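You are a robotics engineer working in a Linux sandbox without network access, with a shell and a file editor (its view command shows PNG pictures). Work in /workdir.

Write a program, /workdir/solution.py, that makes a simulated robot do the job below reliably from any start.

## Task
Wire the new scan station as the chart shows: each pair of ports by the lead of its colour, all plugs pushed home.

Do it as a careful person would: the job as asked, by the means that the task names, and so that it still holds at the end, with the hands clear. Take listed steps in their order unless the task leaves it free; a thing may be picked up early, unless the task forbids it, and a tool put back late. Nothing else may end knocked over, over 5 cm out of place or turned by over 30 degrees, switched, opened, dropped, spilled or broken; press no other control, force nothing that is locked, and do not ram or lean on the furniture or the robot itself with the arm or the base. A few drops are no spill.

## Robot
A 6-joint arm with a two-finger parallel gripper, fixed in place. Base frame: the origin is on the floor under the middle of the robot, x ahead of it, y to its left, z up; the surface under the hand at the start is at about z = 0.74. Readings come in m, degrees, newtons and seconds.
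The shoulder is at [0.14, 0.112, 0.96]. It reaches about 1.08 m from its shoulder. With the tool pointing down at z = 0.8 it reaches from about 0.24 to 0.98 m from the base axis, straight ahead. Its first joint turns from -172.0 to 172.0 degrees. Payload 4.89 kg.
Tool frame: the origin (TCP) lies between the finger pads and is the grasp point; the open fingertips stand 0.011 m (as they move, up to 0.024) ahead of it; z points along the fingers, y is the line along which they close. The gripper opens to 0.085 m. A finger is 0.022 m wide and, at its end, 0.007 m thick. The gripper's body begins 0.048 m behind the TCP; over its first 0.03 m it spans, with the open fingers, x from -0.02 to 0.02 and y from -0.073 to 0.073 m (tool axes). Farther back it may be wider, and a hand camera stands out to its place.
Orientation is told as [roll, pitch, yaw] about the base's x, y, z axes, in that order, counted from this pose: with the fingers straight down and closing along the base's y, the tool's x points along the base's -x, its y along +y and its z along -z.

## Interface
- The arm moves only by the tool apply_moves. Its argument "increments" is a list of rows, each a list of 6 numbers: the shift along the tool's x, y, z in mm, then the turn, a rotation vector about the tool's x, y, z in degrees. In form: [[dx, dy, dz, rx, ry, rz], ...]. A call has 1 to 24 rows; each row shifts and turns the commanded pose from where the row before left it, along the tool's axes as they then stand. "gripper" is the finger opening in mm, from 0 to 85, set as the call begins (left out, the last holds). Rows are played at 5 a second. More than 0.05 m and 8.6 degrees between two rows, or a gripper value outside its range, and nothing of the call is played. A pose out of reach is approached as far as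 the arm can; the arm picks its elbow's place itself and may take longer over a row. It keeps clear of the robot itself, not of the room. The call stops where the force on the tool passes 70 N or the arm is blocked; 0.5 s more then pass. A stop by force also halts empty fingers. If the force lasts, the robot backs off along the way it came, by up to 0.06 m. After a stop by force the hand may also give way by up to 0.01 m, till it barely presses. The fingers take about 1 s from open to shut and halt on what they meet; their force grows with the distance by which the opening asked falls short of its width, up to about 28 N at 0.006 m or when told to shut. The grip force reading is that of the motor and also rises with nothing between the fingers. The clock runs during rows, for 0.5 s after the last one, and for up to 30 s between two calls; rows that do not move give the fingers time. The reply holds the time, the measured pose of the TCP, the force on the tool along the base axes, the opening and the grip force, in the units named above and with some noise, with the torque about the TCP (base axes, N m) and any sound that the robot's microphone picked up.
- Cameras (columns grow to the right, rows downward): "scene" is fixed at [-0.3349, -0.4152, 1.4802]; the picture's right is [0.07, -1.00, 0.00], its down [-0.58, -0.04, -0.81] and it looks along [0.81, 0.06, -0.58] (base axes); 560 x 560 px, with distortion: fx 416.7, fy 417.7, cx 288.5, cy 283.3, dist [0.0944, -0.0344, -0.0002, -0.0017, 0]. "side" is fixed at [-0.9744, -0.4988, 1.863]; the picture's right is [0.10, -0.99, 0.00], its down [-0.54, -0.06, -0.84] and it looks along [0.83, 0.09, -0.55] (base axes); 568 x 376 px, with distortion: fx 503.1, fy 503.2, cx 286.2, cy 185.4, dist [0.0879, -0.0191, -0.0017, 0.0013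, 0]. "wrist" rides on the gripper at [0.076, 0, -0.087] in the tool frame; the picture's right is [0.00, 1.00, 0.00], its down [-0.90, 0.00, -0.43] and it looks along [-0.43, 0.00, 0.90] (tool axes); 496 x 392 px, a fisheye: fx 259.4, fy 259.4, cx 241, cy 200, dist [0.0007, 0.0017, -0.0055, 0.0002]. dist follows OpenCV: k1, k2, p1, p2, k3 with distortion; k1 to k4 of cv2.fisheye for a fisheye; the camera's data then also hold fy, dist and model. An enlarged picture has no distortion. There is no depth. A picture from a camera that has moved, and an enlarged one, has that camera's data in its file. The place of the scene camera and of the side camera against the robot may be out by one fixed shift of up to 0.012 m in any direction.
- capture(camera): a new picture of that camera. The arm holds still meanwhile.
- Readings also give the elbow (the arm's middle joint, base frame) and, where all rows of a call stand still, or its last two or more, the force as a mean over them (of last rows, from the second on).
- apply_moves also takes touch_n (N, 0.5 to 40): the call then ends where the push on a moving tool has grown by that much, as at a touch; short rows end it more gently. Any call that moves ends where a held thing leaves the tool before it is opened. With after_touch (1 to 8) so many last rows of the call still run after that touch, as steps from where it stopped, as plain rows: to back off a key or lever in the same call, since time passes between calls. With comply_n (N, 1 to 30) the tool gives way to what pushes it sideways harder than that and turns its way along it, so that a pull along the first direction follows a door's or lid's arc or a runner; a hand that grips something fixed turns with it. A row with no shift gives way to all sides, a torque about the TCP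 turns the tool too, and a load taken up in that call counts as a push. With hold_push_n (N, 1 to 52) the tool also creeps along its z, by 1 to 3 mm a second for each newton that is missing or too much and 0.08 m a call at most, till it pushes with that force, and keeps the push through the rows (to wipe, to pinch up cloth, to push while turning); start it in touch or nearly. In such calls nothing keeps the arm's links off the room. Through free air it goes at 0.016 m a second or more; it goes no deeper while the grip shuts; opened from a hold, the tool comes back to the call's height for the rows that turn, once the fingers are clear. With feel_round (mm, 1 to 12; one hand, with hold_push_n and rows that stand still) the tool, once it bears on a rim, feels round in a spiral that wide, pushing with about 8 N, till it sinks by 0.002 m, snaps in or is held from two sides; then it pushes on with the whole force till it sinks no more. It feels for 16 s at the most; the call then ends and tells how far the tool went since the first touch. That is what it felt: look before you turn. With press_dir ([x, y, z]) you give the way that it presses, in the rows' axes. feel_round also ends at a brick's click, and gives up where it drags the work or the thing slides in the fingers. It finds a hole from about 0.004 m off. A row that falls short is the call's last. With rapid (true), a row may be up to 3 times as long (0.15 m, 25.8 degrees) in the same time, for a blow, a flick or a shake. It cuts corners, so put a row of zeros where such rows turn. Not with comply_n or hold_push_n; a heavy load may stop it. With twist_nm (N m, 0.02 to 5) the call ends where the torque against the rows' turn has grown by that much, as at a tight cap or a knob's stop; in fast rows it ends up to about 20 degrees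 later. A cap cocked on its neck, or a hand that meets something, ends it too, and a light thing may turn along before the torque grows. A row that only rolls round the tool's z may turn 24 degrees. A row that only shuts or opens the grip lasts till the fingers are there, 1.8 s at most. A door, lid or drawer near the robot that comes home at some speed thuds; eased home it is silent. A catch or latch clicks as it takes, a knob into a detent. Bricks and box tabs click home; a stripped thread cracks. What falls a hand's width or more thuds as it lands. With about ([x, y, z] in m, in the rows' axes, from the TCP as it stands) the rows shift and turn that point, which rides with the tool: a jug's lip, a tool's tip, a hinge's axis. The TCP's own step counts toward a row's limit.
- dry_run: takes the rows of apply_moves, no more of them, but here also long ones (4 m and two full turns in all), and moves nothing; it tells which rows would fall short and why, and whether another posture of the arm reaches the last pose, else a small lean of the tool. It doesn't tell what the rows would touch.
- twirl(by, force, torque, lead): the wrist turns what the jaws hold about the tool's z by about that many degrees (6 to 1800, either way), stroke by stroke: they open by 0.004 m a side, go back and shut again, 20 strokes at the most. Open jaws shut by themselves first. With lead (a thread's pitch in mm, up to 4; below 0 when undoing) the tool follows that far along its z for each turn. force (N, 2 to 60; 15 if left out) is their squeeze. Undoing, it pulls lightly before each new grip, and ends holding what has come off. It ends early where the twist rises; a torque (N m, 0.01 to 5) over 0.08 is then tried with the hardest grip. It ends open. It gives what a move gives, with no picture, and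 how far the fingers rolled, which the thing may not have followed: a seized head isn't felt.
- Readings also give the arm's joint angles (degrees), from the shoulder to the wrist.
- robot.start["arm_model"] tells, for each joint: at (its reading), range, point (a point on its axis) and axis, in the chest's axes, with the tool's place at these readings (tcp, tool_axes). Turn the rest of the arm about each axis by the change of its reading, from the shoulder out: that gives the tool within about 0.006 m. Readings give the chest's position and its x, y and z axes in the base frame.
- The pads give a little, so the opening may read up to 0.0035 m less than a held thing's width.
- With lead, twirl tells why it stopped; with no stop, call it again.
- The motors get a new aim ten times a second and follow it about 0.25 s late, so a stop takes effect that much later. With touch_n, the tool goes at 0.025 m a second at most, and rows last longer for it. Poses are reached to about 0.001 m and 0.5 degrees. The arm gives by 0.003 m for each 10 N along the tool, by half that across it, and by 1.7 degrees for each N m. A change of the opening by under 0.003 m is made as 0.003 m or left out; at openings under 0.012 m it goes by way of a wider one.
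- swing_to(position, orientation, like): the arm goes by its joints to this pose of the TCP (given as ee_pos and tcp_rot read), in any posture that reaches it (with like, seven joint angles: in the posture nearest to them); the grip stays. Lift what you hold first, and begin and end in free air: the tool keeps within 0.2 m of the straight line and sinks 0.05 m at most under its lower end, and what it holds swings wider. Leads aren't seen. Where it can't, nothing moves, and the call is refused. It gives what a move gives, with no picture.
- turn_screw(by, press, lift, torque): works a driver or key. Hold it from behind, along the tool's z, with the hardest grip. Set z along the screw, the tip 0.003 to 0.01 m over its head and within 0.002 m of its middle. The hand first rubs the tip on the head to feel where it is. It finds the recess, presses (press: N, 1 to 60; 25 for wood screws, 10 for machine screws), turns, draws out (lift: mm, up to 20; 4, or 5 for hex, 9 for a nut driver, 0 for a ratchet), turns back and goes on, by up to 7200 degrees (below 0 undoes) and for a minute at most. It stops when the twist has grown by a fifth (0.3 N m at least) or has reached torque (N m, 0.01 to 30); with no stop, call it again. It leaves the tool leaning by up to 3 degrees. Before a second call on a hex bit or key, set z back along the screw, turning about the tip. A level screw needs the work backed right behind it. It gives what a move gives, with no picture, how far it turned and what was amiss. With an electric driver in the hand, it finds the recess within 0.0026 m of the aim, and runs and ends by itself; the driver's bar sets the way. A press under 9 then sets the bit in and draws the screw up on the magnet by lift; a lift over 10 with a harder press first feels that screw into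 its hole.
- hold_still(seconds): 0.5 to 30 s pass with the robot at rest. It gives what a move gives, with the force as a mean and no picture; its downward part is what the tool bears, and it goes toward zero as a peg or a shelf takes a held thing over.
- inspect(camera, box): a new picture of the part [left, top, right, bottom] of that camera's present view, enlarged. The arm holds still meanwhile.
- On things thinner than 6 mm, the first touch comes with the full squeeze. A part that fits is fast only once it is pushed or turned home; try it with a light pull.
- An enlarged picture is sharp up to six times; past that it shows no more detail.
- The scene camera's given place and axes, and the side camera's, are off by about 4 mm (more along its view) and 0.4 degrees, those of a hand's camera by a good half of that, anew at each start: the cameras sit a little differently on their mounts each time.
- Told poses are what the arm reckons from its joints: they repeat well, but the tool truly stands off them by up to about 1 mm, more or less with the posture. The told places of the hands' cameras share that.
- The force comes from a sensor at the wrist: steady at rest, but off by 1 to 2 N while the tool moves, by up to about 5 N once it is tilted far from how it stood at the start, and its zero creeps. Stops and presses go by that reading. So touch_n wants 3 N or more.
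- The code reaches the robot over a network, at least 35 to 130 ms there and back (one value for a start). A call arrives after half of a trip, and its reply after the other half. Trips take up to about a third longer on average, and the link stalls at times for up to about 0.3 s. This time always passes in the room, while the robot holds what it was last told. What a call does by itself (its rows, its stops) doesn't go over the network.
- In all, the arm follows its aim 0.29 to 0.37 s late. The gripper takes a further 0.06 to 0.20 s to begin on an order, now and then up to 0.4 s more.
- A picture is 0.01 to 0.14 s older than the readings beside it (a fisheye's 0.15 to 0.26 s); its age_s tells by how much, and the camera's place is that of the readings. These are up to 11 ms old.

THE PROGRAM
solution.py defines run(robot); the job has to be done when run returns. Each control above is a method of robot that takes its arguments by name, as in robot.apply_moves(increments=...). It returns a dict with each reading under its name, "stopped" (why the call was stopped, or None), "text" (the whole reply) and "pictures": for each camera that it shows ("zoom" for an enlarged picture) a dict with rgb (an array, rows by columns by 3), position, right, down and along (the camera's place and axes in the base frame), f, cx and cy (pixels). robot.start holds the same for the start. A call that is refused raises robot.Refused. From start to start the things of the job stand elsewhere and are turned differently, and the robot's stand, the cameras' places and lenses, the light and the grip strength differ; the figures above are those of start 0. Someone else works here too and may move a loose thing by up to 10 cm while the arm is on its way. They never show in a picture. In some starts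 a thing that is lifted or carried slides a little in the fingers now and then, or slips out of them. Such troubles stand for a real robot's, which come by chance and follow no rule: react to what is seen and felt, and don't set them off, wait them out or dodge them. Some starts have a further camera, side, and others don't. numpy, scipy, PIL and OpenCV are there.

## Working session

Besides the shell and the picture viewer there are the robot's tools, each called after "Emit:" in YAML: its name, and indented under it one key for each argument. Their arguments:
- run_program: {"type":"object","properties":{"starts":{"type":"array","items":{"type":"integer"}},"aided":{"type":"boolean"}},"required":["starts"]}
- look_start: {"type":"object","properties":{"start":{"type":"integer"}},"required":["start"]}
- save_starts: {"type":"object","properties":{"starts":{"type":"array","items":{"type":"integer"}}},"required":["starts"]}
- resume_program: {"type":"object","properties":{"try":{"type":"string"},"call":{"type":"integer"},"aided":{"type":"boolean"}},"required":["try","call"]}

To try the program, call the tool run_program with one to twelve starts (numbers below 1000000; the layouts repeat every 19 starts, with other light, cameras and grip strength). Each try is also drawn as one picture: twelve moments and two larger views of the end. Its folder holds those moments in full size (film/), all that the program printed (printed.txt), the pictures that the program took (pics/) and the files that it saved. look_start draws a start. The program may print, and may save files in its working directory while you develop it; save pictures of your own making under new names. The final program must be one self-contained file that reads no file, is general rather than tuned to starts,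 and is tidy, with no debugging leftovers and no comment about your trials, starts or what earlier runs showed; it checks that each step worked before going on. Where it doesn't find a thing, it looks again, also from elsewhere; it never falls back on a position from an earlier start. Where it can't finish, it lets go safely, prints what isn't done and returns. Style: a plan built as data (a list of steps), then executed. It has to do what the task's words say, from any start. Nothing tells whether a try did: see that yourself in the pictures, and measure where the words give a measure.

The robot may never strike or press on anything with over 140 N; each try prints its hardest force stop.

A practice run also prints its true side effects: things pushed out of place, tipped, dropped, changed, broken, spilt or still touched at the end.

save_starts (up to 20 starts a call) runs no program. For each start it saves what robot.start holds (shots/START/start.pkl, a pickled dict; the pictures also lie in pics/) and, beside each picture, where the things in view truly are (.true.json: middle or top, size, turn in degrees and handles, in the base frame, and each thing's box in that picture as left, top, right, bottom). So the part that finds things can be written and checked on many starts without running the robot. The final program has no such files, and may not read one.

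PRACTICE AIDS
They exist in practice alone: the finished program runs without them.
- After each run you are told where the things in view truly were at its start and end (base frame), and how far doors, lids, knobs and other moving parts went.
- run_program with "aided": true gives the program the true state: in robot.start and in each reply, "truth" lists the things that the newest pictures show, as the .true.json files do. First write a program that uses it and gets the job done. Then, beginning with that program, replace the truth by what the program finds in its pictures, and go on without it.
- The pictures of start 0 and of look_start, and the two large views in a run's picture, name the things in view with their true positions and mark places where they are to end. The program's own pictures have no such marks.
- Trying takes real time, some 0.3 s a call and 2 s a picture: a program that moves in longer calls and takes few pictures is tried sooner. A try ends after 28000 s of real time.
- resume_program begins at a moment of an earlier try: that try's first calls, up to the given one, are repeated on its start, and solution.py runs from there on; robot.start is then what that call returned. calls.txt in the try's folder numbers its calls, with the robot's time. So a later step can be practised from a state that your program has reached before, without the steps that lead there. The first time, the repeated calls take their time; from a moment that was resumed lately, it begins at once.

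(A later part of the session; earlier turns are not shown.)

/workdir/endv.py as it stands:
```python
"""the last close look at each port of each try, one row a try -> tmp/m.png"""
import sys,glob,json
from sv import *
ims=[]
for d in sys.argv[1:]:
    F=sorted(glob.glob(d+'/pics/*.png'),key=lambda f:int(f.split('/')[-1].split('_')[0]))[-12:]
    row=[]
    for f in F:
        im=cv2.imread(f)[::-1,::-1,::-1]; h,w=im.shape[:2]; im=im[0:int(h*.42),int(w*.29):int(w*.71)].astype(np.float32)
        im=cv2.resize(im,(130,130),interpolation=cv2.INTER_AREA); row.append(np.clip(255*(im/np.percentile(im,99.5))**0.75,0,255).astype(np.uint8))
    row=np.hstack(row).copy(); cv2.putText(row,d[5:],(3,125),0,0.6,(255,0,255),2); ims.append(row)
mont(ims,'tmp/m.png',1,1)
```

Emit:
run_program:
  starts: [432736,592784,974580,545882,616817,957178,26920,550938,200759,871217,19515,91730]

```text
start 432736: the program ran to its end; ended at 662 s after 410 calls; force stops 0; side effects: none; picture: runs/021_start432736/film.png
truly, at the start (base frame, m): black lead middle [0.55, -0.016, 0.743]; black plug middle [0.676, -0.078, 0.746], turned -131.0 degrees; black plug middle [0.597, -0.141, 0.746], turned -139.0 degrees; blue lead middle [0.578, -0.078, 0.743]; blue plug middle [0.666, -0.176, 0.745], turned -153.0 degrees; blue plug middle [0.593, -0.214, 0.745], turned -156.0 degrees; red lead middle [0.485, -0.178, 0.743]; red plug middle [0.578, -0.274, 0.746], turned -153.0 degrees; red plug middle [0.506, -0.31, 0.746], turned -153.0 degrees; green lead middle [0.348, -0.298, 0.742]; green plug middle [0.471, -0.349, 0.745], turned -130.0 degrees; green plug middle [0.42, -0.411, 0.745], turned -130.0 degrees; yellow lead middle [0.274, -0.413, 0.743]; yellow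 plug middle [0.397, -0.47, 0.747], turned -132.0 degrees; yellow plug middle [0.343, -0.529, 0.747], turned -132.0 degrees; white lead middle [0.155, -0.444, 0.742]
truly, at the end (base frame, m): black lead middle [0.657, -0.089, 0.758]; black plug middle [0.792, -0.128, 0.78], turned -135.0 degrees; black plug middle [0.691, -0.229, 0.78], turned -135.0 degrees; blue lead middle [0.588, -0.176, 0.761]; blue plug middle [0.757, -0.163, 0.78], turned -135.0 degrees; blue plug middle [0.575, -0.345, 0.78], turned -135.0 degrees; red lead middle [0.554, -0.191, 0.759]; red plug middle [0.66, -0.26, 0.78], turned -135.0 degrees; red plug middle [0.604, -0.316, 0.78], turned -135.0 degrees; green lead middle [0.357, -0.399, 0.759]; green plug middle [0.515, -0.405, 0.78], turned -135.0 degrees; green plug middle [0.359, -0.561, 0.78], turned -135.0 degrees; yellow lead middle [0.367, -0.376, 0.758]; yellow plug middle [0.487, -0.436, 0.78], turned -135.0 degrees; yellow plug middle [0.428, -0.495, 0.78], turned -135.0 degrees; white lead middle [0.36, -0.444, 0.77]
All plugs are home.

start 592784: the program ran to its end; ended at 697 s after 438 calls; force stops 0; side effects: none; picture: runs/021_start592784/film.png
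truly, at the start (base frame, m): black lead middle [0.648, -0.109, 0.743]; black plug middle [0.771, -0.161, 0.746], turned -130.0 degrees; black plug middle [0.719, -0.222, 0.746], turned -130.0 degrees; blue lead middle [0.438, -0.141, 0.742]; blue plug middle [0.558, -0.201, 0.745], turned -132.0 degrees; blue plug middle [0.504, -0.254, 0.746], turned -135.0 degrees; red lead middle [0.49, -0.239, 0.743]; red plug middle [0.609, -0.297, 0.746], turned -133.0 degrees; red plug middle [0.555, -0.356, 0.746], turned -133.0 degrees; green lead middle [0.425, -0.314, 0.742]; green plug middle [0.53, -0.398, 0.745], turned -148.0 degrees; green plug middle [0.463, -0.441, 0.745], turned -148.0 degrees; yellow lead middle [0.279, -0.332, 0.743]; yellow plug middle [0.403, -0.386, 0.747], turned -131.0 degrees; yellow plug middle [0.351, -0.447, 0.747], turned -131.0 degrees; white lead middle [0.262, -0.485, 0.742]
truly, at the end (base frame, m): black lead middle [0.692, -0.125, 0.759]; black plug middle [0.828, -0.163, 0.78], turned -135.0 degrees; black plug middle [0.727, -0.264, 0.78], turned -135.0 degrees; blue lead middle [0.624, -0.211, 0.762]; blue plug middle [0.792, -0.198, 0.78], turned -135.0 degrees; blue plug middle [0.61, -0.381, 0.78], turned -135.0 degrees; red lead middle [0.584, -0.231, 0.759]; red plug middle [0.696, -0.295, 0.78], turned -135.0 degrees; red plug middle [0.64, -0.351, 0.78], turned -135.0 degrees; green lead middle [0.39, -0.437, 0.761]; green plug middle [0.551, -0.44, 0.78], turned -135.0 degrees; green plug middle [0.394, -0.596, 0.78], turned -135.0 degrees; yellow lead middle [0.411, -0.404, 0.759]; yellow plug middle [0.522, -0.471, 0.78], turned -135.0 degrees; yellow plug middle [0.463, -0.531, 0.78], turned -135.0 degrees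; white lead middle [0.397, -0.482, 0.762]
All plugs are home.

start 974580: the program ran to its end; ended at 656 s after 397 calls; force stops 0; side effects: none; picture: runs/021_start974580/film.png
truly, at the start (base frame, m): black lead middle [0.644, -0.034, 0.743]; black plug middle [0.701, -0.155, 0.746], turned -172.0 degrees; black plug middle [0.621, -0.165, 0.746], turned -172.0 degrees; blue lead middle [0.538, -0.141, 0.742]; blue plug middle [0.605, -0.255, 0.745], turned -167.0 degrees; blue plug middle [0.527, -0.273, 0.745], turned -167.0 degrees; red lead middle [0.31, -0.354, 0.744]; red plug middle [0.435, -0.349, 0.746], turned -111.0 degrees; red plug middle [0.428, -0.43, 0.746], turned -110.0 degrees; green lead middle [0.28, -0.392, 0.743]; green plug middle [0.396, -0.46, 0.746], turned -136.0 degrees; green plug middle [0.335, -0.513, 0.745], turned -138.0 degrees; yellow lead middle [0.188, -0.549, 0.744]; yellow plug middle [0.3, -0.619, 0.747], turned -137.0 degrees; yellow plug middle [0.242, -0.674, 0.747], turned -138.0 degrees; white lead middle [0.069, -0.571, 0.742]
truly, at the end (base frame, m): black lead middle [0.621, -0.196, 0.759]; black plug middle [0.757, -0.234, 0.78], turned -135.0 degrees; black plug middle [0.656, -0.335, 0.78], turned -135.0 degrees; blue lead middle [0.553, -0.282, 0.758]; blue plug middle [0.721, -0.269, 0.78], turned -135.0 degrees; blue plug middle [0.539, -0.451, 0.78], turned -135.0 degrees; red lead middle [0.488, -0.384, 0.768]; red plug middle [0.625, -0.366, 0.78], turned -135.0 degrees; red plug middle [0.569, -0.422, 0.78], turned -135.0 degrees; green lead middle [0.336, -0.497, 0.759]; green plug middle [0.48, -0.511, 0.78], turned -135.0 degrees; green plug middle [0.323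, -0.667, 0.78], turned -135.0 degrees; yellow lead middle [0.327, -0.488, 0.757]; yellow plug middle [0.451, -0.542, 0.78], turned -135.0 degrees; yellow plug middle [0.392, -0.601, 0.78], turned -135.0 degrees; white lead middle [0.325, -0.55, 0.77]
All plugs are home.

start 545882: the program ran to its end; ended at 743 s after 457 calls; force stops 0; side effects: none; picture: runs/021_start545882/film.png
truly, at the start (base frame, m): black lead middle [0.691, -0.124, 0.743]; black plug middle [0.825, -0.13, 0.746], turned -110.0 degrees; black plug middle [0.797, -0.205, 0.746], turned -110.0 degrees; blue lead middle [0.638, -0.257, 0.742]; blue plug middle [0.771, -0.271, 0.745], turned -113.0 degrees; blue plug middle [0.739, -0.344, 0.745], turned -114.0 degrees; red lead middle [0.515, -0.36, 0.743]; red plug middle [0.648, -0.365, 0.746], turned -108.0 degrees; red plug middle [0.621, -0.44, 0.746], turned -109.0 degrees; green lead middle [0.416, -0.384, 0.743]; green plug middle [0.533, -0.446, 0.746], turned -140.0 degrees; green plug middle [0.476, -0.504, 0.745], turned -137.0 degrees; yellow lead middle [0.279, -0.437, 0.742]; yellow plug middle [0.41, -0.469, 0.747], turned -121.0 degrees; yellow plug middle [0.369, -0.537, 0.747], turned -121.0 degrees; white lead middle [0.217, -0.641, 0.742]
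truly, at the end (base frame, m): black lead middle [0.759, -0.199, 0.759]; black plug middle [0.899, -0.234, 0.78], turned -136.0 degrees; black plug middle [0.797, -0.335, 0.78], turned -135.0 degrees; blue lead middle [0.694, -0.282, 0.76]; blue plug middle [0.863, -0.269, 0.78], turned -135.0 degrees; blue plug middle [0.681, -0.451, 0.78], turned -135.0 degrees; red lead middle [0.63, -0.388, 0.765]; red plug middle [0.766, -0.366, 0.78], turned -135.0 degrees; red plug middle [0.71, -0.422, 0.78], turned -135.0 degrees; green lead middle [0.475, -0.498, 0.759]; green plug middle [0.621, -0.511, 0.78], turned -136.0 degrees; green plug middle [0.465, -0.667, 0.78], turned -135.0 degrees; yellow lead middle [0.463, -0.496, 0.758]; yellow plug middle [0.593, -0.542, 0.78], turned -135.0 degrees; yellow plug middle [0.533, -0.601, 0.78], turned -135.0 degrees; white lead middle [0.466, -0.551, 0.769]
All plugs are home.

start 616817: the program ran to its end; ended at 671 s after 403 calls; force stops 0; side effects: none; picture: runs/021_start616817/film.png
truly, at the start (base frame, m): black lead middle [0.663, -0.06, 0.742]; black plug middle [0.796, -0.067, 0.746], turned -110.0 degrees; black plug middle [0.768, -0.142, 0.746], turned -110.0 degrees; blue lead middle [0.689, -0.193, 0.742]; blue plug middle [0.808, -0.252, 0.745], turned -134.0 degrees; blue plug middle [0.753, -0.31, 0.745], turned -134.0 degrees; red lead middle [0.564, -0.244, 0.743]; red plug middle [0.661, -0.336, 0.746], turned -151.0 degrees; red plug middle [0.591, -0.375, 0.746], turned -151.0 degrees; green lead middle [0.504, -0.371, 0.742]; green plug middle [0.632, -0.426, 0.745], turned -141.0 degrees; green plug middle [0.57, -0.476, 0.745], turned -141.0 degrees; yellow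 lead middle [0.362, -0.398, 0.743]; yellow plug middle [0.465, -0.485, 0.747], turned -148.0 degrees; yellow plug middle [0.397, -0.528, 0.747], turned -148.0 degrees; white lead middle [0.26, -0.664, 0.742]
truly, at the end (base frame, m): black lead middle [0.794, -0.164, 0.759]; black plug middle [0.934, -0.198, 0.78], turned -135.0 degrees; black plug middle [0.833, -0.3, 0.78], turned -135.0 degrees; blue lead middle [0.73, -0.247, 0.759]; blue plug middle [0.899, -0.234, 0.78], turned -135.0 degrees; blue plug middle [0.716, -0.416, 0.78], turned -135.0 degrees; red lead middle [0.689, -0.266, 0.759]; red plug middle [0.802, -0.331, 0.78], turned -135.0 degrees; red plug middle [0.746, -0.387, 0.78], turned -135.0 degrees; green lead middle [0.489, -0.481, 0.759]; green plug middle [0.657, -0.476, 0.78], turned -135.0 degrees; green plug middle [0.5, -0.632, 0.78], turned -135.0 degrees; yellow lead middle [0.514, -0.443, 0.758]; yellow plug middle [0.628, -0.507, 0.78], turned -135.0 degrees; yellow plug middle [0.569, -0.566, 0.78], turned -135.0 degrees; white lead middle [0.501, -0.515, 0.77]
All plugs are home.

start 957178: the program ran to its end; ended at 570 s after 371 calls; force stops 0; side effects: none; picture: runs/021_start957178/film.png
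truly, at the start (base frame, m): black lead middle [0.071, 0.771, 0.743]; black plug middle [0.191, 0.828, 0.746], turned -82.0 degrees; black plug middle [0.202, 0.749, 0.746], turned -82.0 degrees; blue lead middle [0.174, 0.543, 0.743]; blue plug middle [0.248, 0.653, 0.745], turned -51.0 degrees; blue plug middle [0.298, 0.59, 0.746], turned -51.0 degrees; red lead middle [0.286, 0.578, 0.743]; red plug middle [0.347, 0.697, 0.746], turned -44.0 degrees; red plug middle [0.404, 0.641, 0.746], turned -44.0 degrees; green lead middle [0.432, 0.361, 0.742]; green plug middle [0.443, 0.494, 0.745], turned -22.0 degrees; green plug middle [0.517, 0.463, 0.745], turned -22.0 degrees; yellow lead middle [0.509, 0.247, 0.743]; yellow plug middle [0.512, 0.382, 0.747], turned -18.0 degrees; yellow plug middle [0.588, 0.357, 0.747], turned -18.0 degrees; white lead middle [0.608, 0.143, 0.742]
truly, at the end (base frame, m): black lead middle [0.196, 0.692, 0.759]; black plug middle [0.234, 0.828, 0.78], turned -45.0 degrees; black plug middle [0.335, 0.727, 0.78], turned -45.0 degrees; blue lead middle [0.282, 0.624, 0.762]; blue plug middle [0.269, 0.792, 0.78], turned -45.0 degrees; blue plug middle [0.452, 0.61, 0.78], turned -45.0 degrees; red lead middle [0.311, 0.574, 0.758]; red plug middle [0.366, 0.696, 0.78], turned -45.0 degrees; red plug middle [0.422, 0.64, 0.78], turned -45.0 degrees; green lead middle [0.506, 0.391, 0.76]; green plug middle [0.511, 0.551, 0.78], turned -45.0 degrees; green plug middle [0.667, 0.394, 0.78], turned -45.0 degrees; yellow lead middle [0.494, 0.393, 0.757]; yellow plug middle [0.542, 0.522, 0.78], turned -45.0 degrees; yellow plug middle [0.602, 0.463, 0.78], turned -45.0 degrees; white lead middle [0.551, 0.395, 0.77]
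All plugs are home.

start 26920: the program ran to its end; ended at 769 s after 460 calls; force stops 0; side effects: none; picture: runs/021_start26920/film.png
truly, at the start (base frame, m): black lead middle [0.657, -0.118, 0.743]; black plug middle [0.761, -0.201, 0.746], turned -146.0 degrees; black plug middle [0.694, -0.246, 0.746], turned -146.0 degrees; blue lead middle [0.448, -0.271, 0.742]; blue plug middle [0.581, -0.257, 0.745], turned -101.0 degrees; blue plug middle [0.565, -0.335, 0.745], turned -101.0 degrees; red lead middle [0.36, -0.389, 0.743]; red plug middle [0.483, -0.442, 0.746], turned -131.0 degrees; red plug middle [0.43, -0.502, 0.746], turned -130.0 degrees; green lead middle [0.261, -0.394, 0.743]; green plug middle [0.395, -0.43, 0.745], turned -121.0 degrees; green plug middle [0.34, -0.494, 0.745], turned -122.0 degrees; yellow lead middle [0.135, -0.582, 0.745]; yellow plug middle [0.266, -0.577, 0.747], turned -109.0 degrees; yellow plug middle [0.252, -0.657, 0.747], turned -106.0 degrees; white lead middle [0.129, -0.593, 0.743]
truly, at the end (base frame, m): black lead middle [0.618, -0.199, 0.758]; black plug middle [0.757, -0.234, 0.78], turned -135.0 degrees; black plug middle [0.656, -0.335, 0.78], turned -135.0 degrees; blue lead middle [0.553, -0.282, 0.76]; blue plug middle [0.721, -0.269, 0.78], turned -135.0 degrees; blue plug middle [0.539, -0.451, 0.78], turned -135.0 degrees; red lead middle [0.51, -0.304, 0.759]; red plug middle [0.625, -0.366, 0.78], turned -135.0 degrees; red plug middle [0.569, -0.422, 0.78], turned -135.0 degrees; green lead middle [0.36, -0.498, 0.76]; green plug middle [0.48, -0.511, 0.78], turned -135.0 degrees; green plug middle [0.323, -0.667, 0.78], turned -135.0 degrees; yellow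 lead middle [0.358, -0.49, 0.762]; yellow plug middle [0.451, -0.542, 0.78], turned -135.0 degrees; yellow plug middle [0.392, -0.601, 0.78], turned -135.0 degrees; white lead middle [0.326, -0.549, 0.77]
Trying again: a pose is out of reach.
All plugs are home.

start 550938: the program ran to its end; ended at 715 s after 435 calls; force stops 0; side effects: none; picture: runs/021_start550938/film.png
truly, at the start (base frame, m): black lead middle [0.799, -0.118, 0.743]; black plug middle [0.907, -0.197, 0.746], turned -144.0 degrees; black plug middle [0.842, -0.244, 0.746], turned -144.0 degrees; blue lead middle [0.653, -0.229, 0.742]; blue plug middle [0.774, -0.283, 0.745], turned -132.0 degrees; blue plug middle [0.721, -0.343, 0.745], turned -130.0 degrees; red lead middle [0.672, -0.316, 0.743]; red plug middle [0.788, -0.378, 0.746], turned -135.0 degrees; red plug middle [0.732, -0.436, 0.746], turned -134.0 degrees; green lead middle [0.568, -0.338, 0.742]; green plug middle [0.668, -0.426, 0.745], turned -149.0 degrees; green plug middle [0.599, -0.467, 0.745], turned -149.0 degrees; yellow lead middle [0.458, -0.483, 0.743]; yellow plug middle [0.528, -0.599, 0.747], turned -166.0 degrees; yellow plug middle [0.45, -0.618, 0.747], turned -166.0 degrees; white lead middle [0.286, -0.691, 0.742]
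truly, at the end (base frame, m): black lead middle [0.794, -0.235, 0.759]; black plug middle [0.934, -0.269, 0.78], turned -135.0 degrees; black plug middle [0.833, -0.371, 0.78], turned -135.0 degrees; blue lead middle [0.729, -0.317, 0.762]; blue plug middle [0.898, -0.304, 0.78], turned -135.0 degrees; blue plug middle [0.716, -0.487, 0.78], turned -135.0 degrees; red lead middle [0.681, -0.345, 0.758]; red plug middle [0.802, -0.401, 0.78], turned -135.0 degrees; red plug middle [0.746, -0.457, 0.78], turned -135.0 degrees; green lead middle [0.497, -0.542, 0.758]; green plug middle [0.656, -0.546, 0.78], turned -135.0 degrees; green plug middle [0.5, -0.702, 0.78], turned -136.0 degrees; yellow lead middle [0.51, -0.516, 0.759]; yellow plug middle [0.628, -0.577, 0.78], turned -135.0 degrees; yellow plug middle [0.569, -0.637, 0.78], turned -135.0 degrees; white lead middle [0.501, -0.586, 0.77]
Trying again: a finger landed on something.
All plugs are home.

start 200759: the program ran to its end; ended at 631 s after 392 calls; force stops 0; side effects: none; picture: runs/021_start200759/film.png
truly, at the start (base frame, m): black lead middle [0.616, -0.002, 0.743]; black plug middle [0.734, -0.063, 0.746], turned -135.0 degrees; black plug middle [0.678, -0.12, 0.746], turned -135.0 degrees; blue lead middle [0.507, -0.178, 0.742]; blue plug middle [0.631, -0.226, 0.745], turned -129.0 degrees; blue plug middle [0.581, -0.288, 0.745], turned -129.0 degrees; red lead middle [0.409, -0.24, 0.743]; red plug middle [0.53, -0.297, 0.746], turned -133.0 degrees; red plug middle [0.475, -0.356, 0.746], turned -133.0 degrees; green lead middle [0.307, -0.291, 0.744]; green plug middle [0.428, -0.371, 0.745], turned -138.0 degrees; green plug middle [0.352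, -0.402, 0.748], turned -132.0 degrees; yellow lead middle [0.299, -0.413, 0.743]; yellow plug middle [0.378, -0.523, 0.747], turned -163.0 degrees; yellow plug middle [0.301, -0.547, 0.747], turned -163.0 degrees; white lead middle [0.082, -0.415, 0.742]
truly, at the end (base frame, m): black lead middle [0.617, -0.129, 0.759]; black plug middle [0.757, -0.163, 0.78], turned -135.0 degrees; black plug middle [0.656, -0.264, 0.78], turned -135.0 degrees; blue lead middle [0.553, -0.211, 0.761]; blue plug middle [0.722, -0.198, 0.78], turned -135.0 degrees; blue plug middle [0.539, -0.381, 0.78], turned -135.0 degrees; red lead middle [0.515, -0.229, 0.759]; red plug middle [0.625, -0.295, 0.78], turned -135.0 degrees; red plug middle [0.569, -0.351, 0.78], turned -135.0 degrees; green lead middle [0.321, -0.436, 0.759]; green plug middle [0.48, -0.44, 0.78], turned -135.0 degrees; green plug middle [0.323, -0.596, 0.78], turned -135.0 degrees; yellow lead middle [0.328, -0.416, 0.758]; yellow plug middle [0.452, -0.471, 0.78], turned -135.0 degrees; yellow plug middle [0.392, -0.531, 0.78], turned -135.0 degrees; white lead middle [0.324, -0.479, 0.769]
All plugs are home.

start 871217: the program ran to its end; ended at 708 s after 420 calls; force stops 0; side effects: none; picture: runs/021_start871217/film.png
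truly, at the start (base frame, m): black lead middle [0.707, -0.194, 0.743]; black plug middle [0.812, -0.276, 0.746], turned -145.0 degrees; black plug middle [0.746, -0.321, 0.746], turned -145.0 degrees; blue lead middle [0.524, -0.312, 0.742]; blue plug middle [0.657, -0.308, 0.745], turned -106.0 degrees; blue plug middle [0.636, -0.385, 0.745], turned -106.0 degrees; red lead middle [0.48, -0.421, 0.743]; red plug middle [0.601, -0.478, 0.746], turned -133.0 degrees; red plug middle [0.549, -0.533, 0.746], turned -132.0 degrees; green lead middle [0.421, -0.461, 0.743]; green plug middle [0.502, -0.563, 0.745], turned -155.0 degrees; green plug middle [0.436, -0.595, 0.745], turned -158.0 degrees; yellow lead middle [0.3, -0.562, 0.743]; yellow plug middle [0.411, -0.64, 0.747], turned -142.0 degrees; yellow plug middle [0.347, -0.689, 0.747], turned -142.0 degrees; white lead middle [0.152, -0.645, 0.742]
truly, at the end (base frame, m): black lead middle [0.689, -0.27, 0.758]; black plug middle [0.828, -0.305, 0.78], turned -135.0 degrees; black plug middle [0.727, -0.406, 0.78], turned -135.0 degrees; blue lead middle [0.623, -0.354, 0.761]; blue plug middle [0.792, -0.34, 0.78], turned -135.0 degrees; blue plug middle [0.61, -0.522, 0.78], turned -135.0 degrees; red lead middle [0.557, -0.448, 0.762]; red plug middle [0.695, -0.437, 0.78], turned -135.0 degrees; red plug middle [0.64, -0.493, 0.78], turned -135.0 degrees; green lead middle [0.413, -0.566, 0.759]; green plug middle [0.55, -0.582, 0.78], turned -135.0 degrees; green plug middle [0.394, -0.738, 0.78], turned -135.0 degrees; yellow lead middle [0.405, -0.552, 0.757]; yellow plug middle [0.522, -0.613, 0.78], turned -135.0 degrees; yellow plug middle [0.463, -0.672, 0.78], turned -135.0 degrees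; white lead middle [0.395, -0.622, 0.769]
All plugs are home.

start 19515: the program ran to its end; ended at 652 s after 407 calls; force stops 0; side effects: none; picture: runs/021_start19515/film.png
truly, at the start (base frame, m): black lead middle [0.612, -0.093, 0.743]; black plug middle [0.719, -0.174, 0.746], turned -145.0 degrees; black plug middle [0.653, -0.22, 0.746], turned -145.0 degrees; blue lead middle [0.457, -0.182, 0.742]; blue plug middle [0.538, -0.288, 0.745], turned -160.0 degrees; blue plug middle [0.463, -0.315, 0.745], turned -160.0 degrees; red lead middle [0.306, -0.328, 0.743]; red plug middle [0.43, -0.378, 0.746], turned -130.0 degrees; red plug middle [0.379, -0.44, 0.746], turned -130.0 degrees; green lead middle [0.274, -0.517, 0.742]; green plug middle [0.398, -0.533, 0.745], turned -106.0 degrees; green plug middle [0.376, -0.61, 0.745], turned -106.0 degrees; yellow lead middle [0.17, -0.538, 0.743]; yellow plug middle [0.291, -0.6, 0.747], turned -134.0 degrees; yellow plug middle [0.235, -0.657, 0.747], turned -134.0 degrees; white lead middle [0.056, -0.574, 0.742]
truly, at the end (base frame, m): black lead middle [0.582, -0.235, 0.759]; black plug middle [0.722, -0.269, 0.78], turned -135.0 degrees; black plug middle [0.621, -0.37, 0.78], turned -135.0 degrees; blue lead middle [0.518, -0.317, 0.76]; blue plug middle [0.686, -0.304, 0.78], turned -135.0 degrees; blue plug middle [0.504, -0.487, 0.78], turned -135.0 degrees; red lead middle [0.471, -0.343, 0.758]; red plug middle [0.59, -0.401, 0.78], turned -135.0 degrees; red plug middle [0.534, -0.457, 0.779], turned -135.0 degrees; green lead middle [0.292, -0.536, 0.759]; green plug middle [0.444, -0.546, 0.78], turned -135.0 degrees; green plug middle [0.288,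 -0.703, 0.78], turned -135.0 degrees; yellow lead middle [0.301, -0.514, 0.758]; yellow plug middle [0.416, -0.577, 0.78], turned -135.0 degrees; yellow plug middle [0.357, -0.637, 0.78], turned -135.0 degrees; white lead middle [0.289, -0.586, 0.77]
All plugs are home.

start 91730: the program ran to its end; ended at 615 s after 392 calls; force stops 0; side effects: none; picture: runs/021_start91730/film.png
truly, at the start (base frame, m): black lead middle [0.689, 0.036, 0.743]; black plug middle [0.806, -0.028, 0.746], turned -136.0 degrees; black plug middle [0.748, -0.083, 0.746], turned -136.0 degrees; blue lead middle [0.597, -0.062, 0.743]; blue plug middle [0.689, -0.159, 0.745], turned -152.0 degrees; blue plug middle [0.62, -0.193, 0.745], turned -157.0 degrees; red lead middle [0.619, -0.157, 0.743]; red plug middle [0.695, -0.275, 0.746], turned -165.0 degrees; red plug middle [0.613, -0.282, 0.746], turned -155.0 degrees; green lead middle [0.434, -0.3, 0.742]; green plug middle [0.531, -0.392, 0.745], turned -151.0 degrees; green plug middle [0.462, -0.431, 0.745], turned -151.0 degrees; yellow lead middle [0.294, -0.421, 0.743]; yellow plug middle [0.424, -0.458, 0.747], turned -123.0 degrees; yellow plug middle [0.381, -0.525, 0.747], turned -123.0 degrees; white lead middle [0.133, -0.453, 0.742]
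truly, at the end (base frame, m): black lead middle [0.723, -0.093, 0.76]; black plug middle [0.863, -0.128, 0.78], turned -135.0 degrees; black plug middle [0.762, -0.229, 0.78], turned -135.0 degrees; blue lead middle [0.659, -0.176, 0.762]; blue plug middle [0.828, -0.163, 0.78], turned -135.0 degrees; blue plug middle [0.645, -0.345, 0.78], turned -135.0 degrees; red lead middle [0.617, -0.198, 0.758]; red plug middle [0.731, -0.26, 0.78], turned -135.0 degrees; red plug middle [0.675, -0.316, 0.78], turned -135.0 degrees; green lead middle [0.427, -0.4, 0.759]; green plug middle [0.586, -0.405, 0.78], turned -135.0 degrees; green plug middle [0.43, -0.561, 0.78], turned -135.0 degrees; yellow lead middle [0.434, -0.381, 0.758]; yellow plug middle [0.557, -0.436, 0.78], turned -135.0 degrees; yellow plug middle [0.498, -0.495, 0.78], turned -135.0 degrees; white lead middle [0.43, -0.445, 0.77]
All plugs are home.
```

```bash
cd /workdir; python3 endv.py runs/021_*; ls runs/021_start26920; grep -v "apply_moves$\|inspect$\|capture$" runs/021_*/calls.txt | head -20
```

```text
calls.txt
film
film.png
pics
printed.txt
solution.py
```

View /workdir/tmp/m.png

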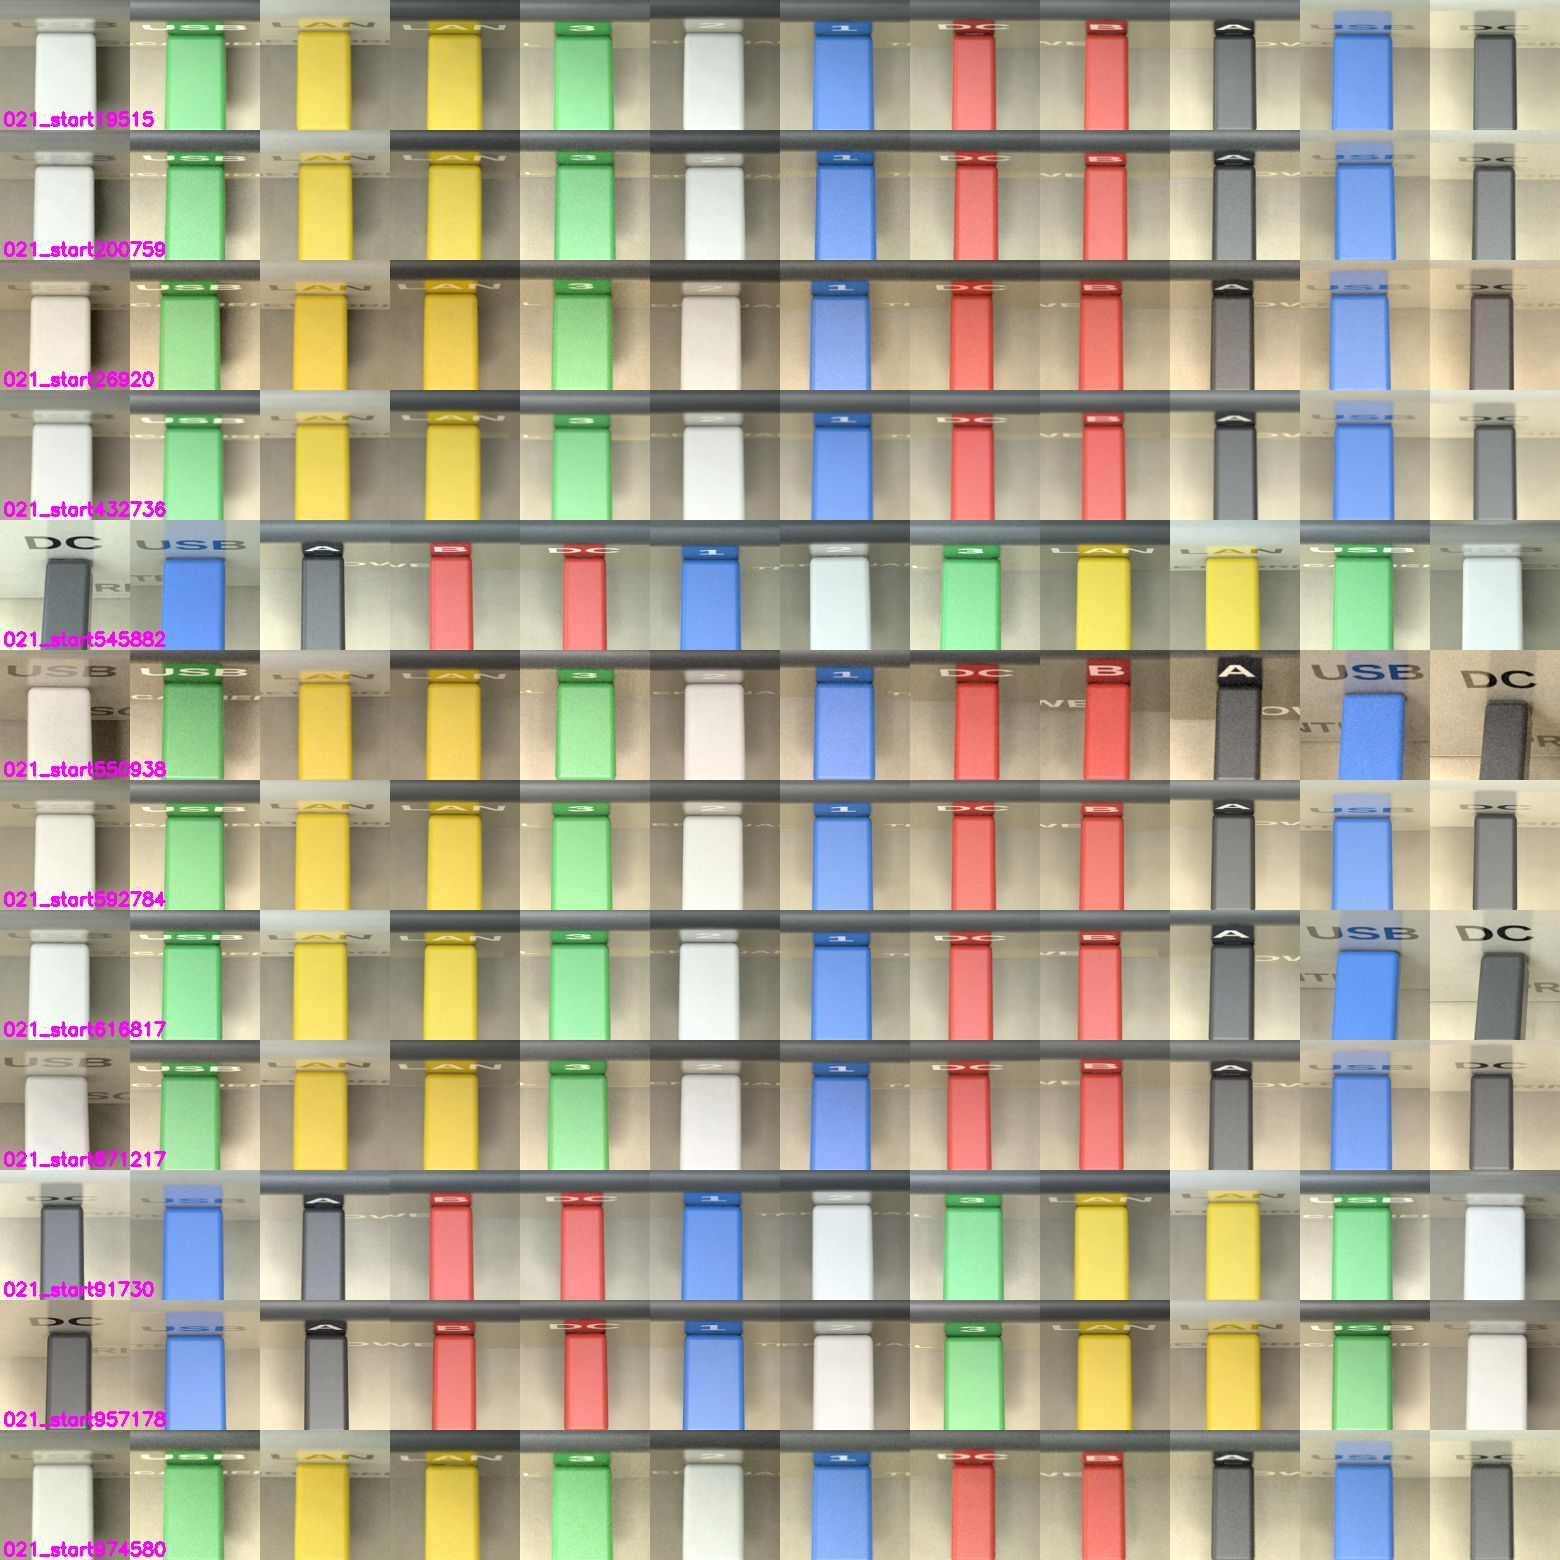

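```bash
cd /workdir && python3 - <<'E'
import glob,cv2,numpy as np
ims=[]
for d,ks in (('runs/021_start19515',(-5,-4)),('runs/020_start1',(-3,)),('runs/014_start760008',(-1,))):
    F=sorted(glob.glob(d+'/pics/*.png'),key=lambda f:int(f.split('/')[-1].split('_')[0]))
    for k in ks:
        im=cv2.imread(F[k])[::-1,::-1]; h,w=im.shape[:2]
        im=im[0:int(h*.6),int(w*.3):int(w*.7)] if '014' not in d else im[int(h*.1):int(h*.7),int(w*.3):int(w*.7)]
        im=cv2.resize(im,(400,600),interpolation=cv2.INTER_CUBIC).astype(np.float32); im=np.clip(255*(im/np.percentile(im,99.5))**0.7,0,255).astype(np.uint8).copy()
        cv2.putText(im,f'{d[5:]} {k}',(3,590),0,0.6,(255,0,255),2); ims.append(im)
cv2.imwrite('tmp/m.png',np.hstack(ims))
E
grep -n "POWER A" -A14 runs/020_start1/dbg.txt | grep "held\|push\|ease\|in port POWER A\| port " | head -12 | cut -c1-120
```

```text
39-[c55 t96]  held [0.17 0.44 0.09] [ 0.3 -0.2  0.2] 0.98
40-[c55 t96]  port True [0.04 0.   0.07]
41-[c59 t103]  push 2.91 [-0.14 -5.8   1.1 ] set()
62-[c82 t144]  held [0.02 0.37 0.02] [-0.3 -0.1 -0.2] 1.0
63-[c82 t144]  port True [ 0.15  0.   -0.27]
64-[c86 t151]  push 2.13 [ 0.5  -6.01  1.8 ] set()
65-[c87 t153]  push 5.2 [  1.35 -14.92   1.8 ] set()
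66-[c88 t155]  push 9.23 [  1.85 -15.27   3.2 ] {'snap'}
84-[c109 t189]  held [0.05 0.27 0.02] [-0.1 -0.1 -0. ] 1.0
85-[c109 t189]  port True [-0.04  0.   -0.33]
86-[c113 t196]  push 2.66 [ 0.92 -7.57  0.8 ] set()
87-[c114 t198]  push 4.98 [  1.92 -14.92   2.3 ] set()
```

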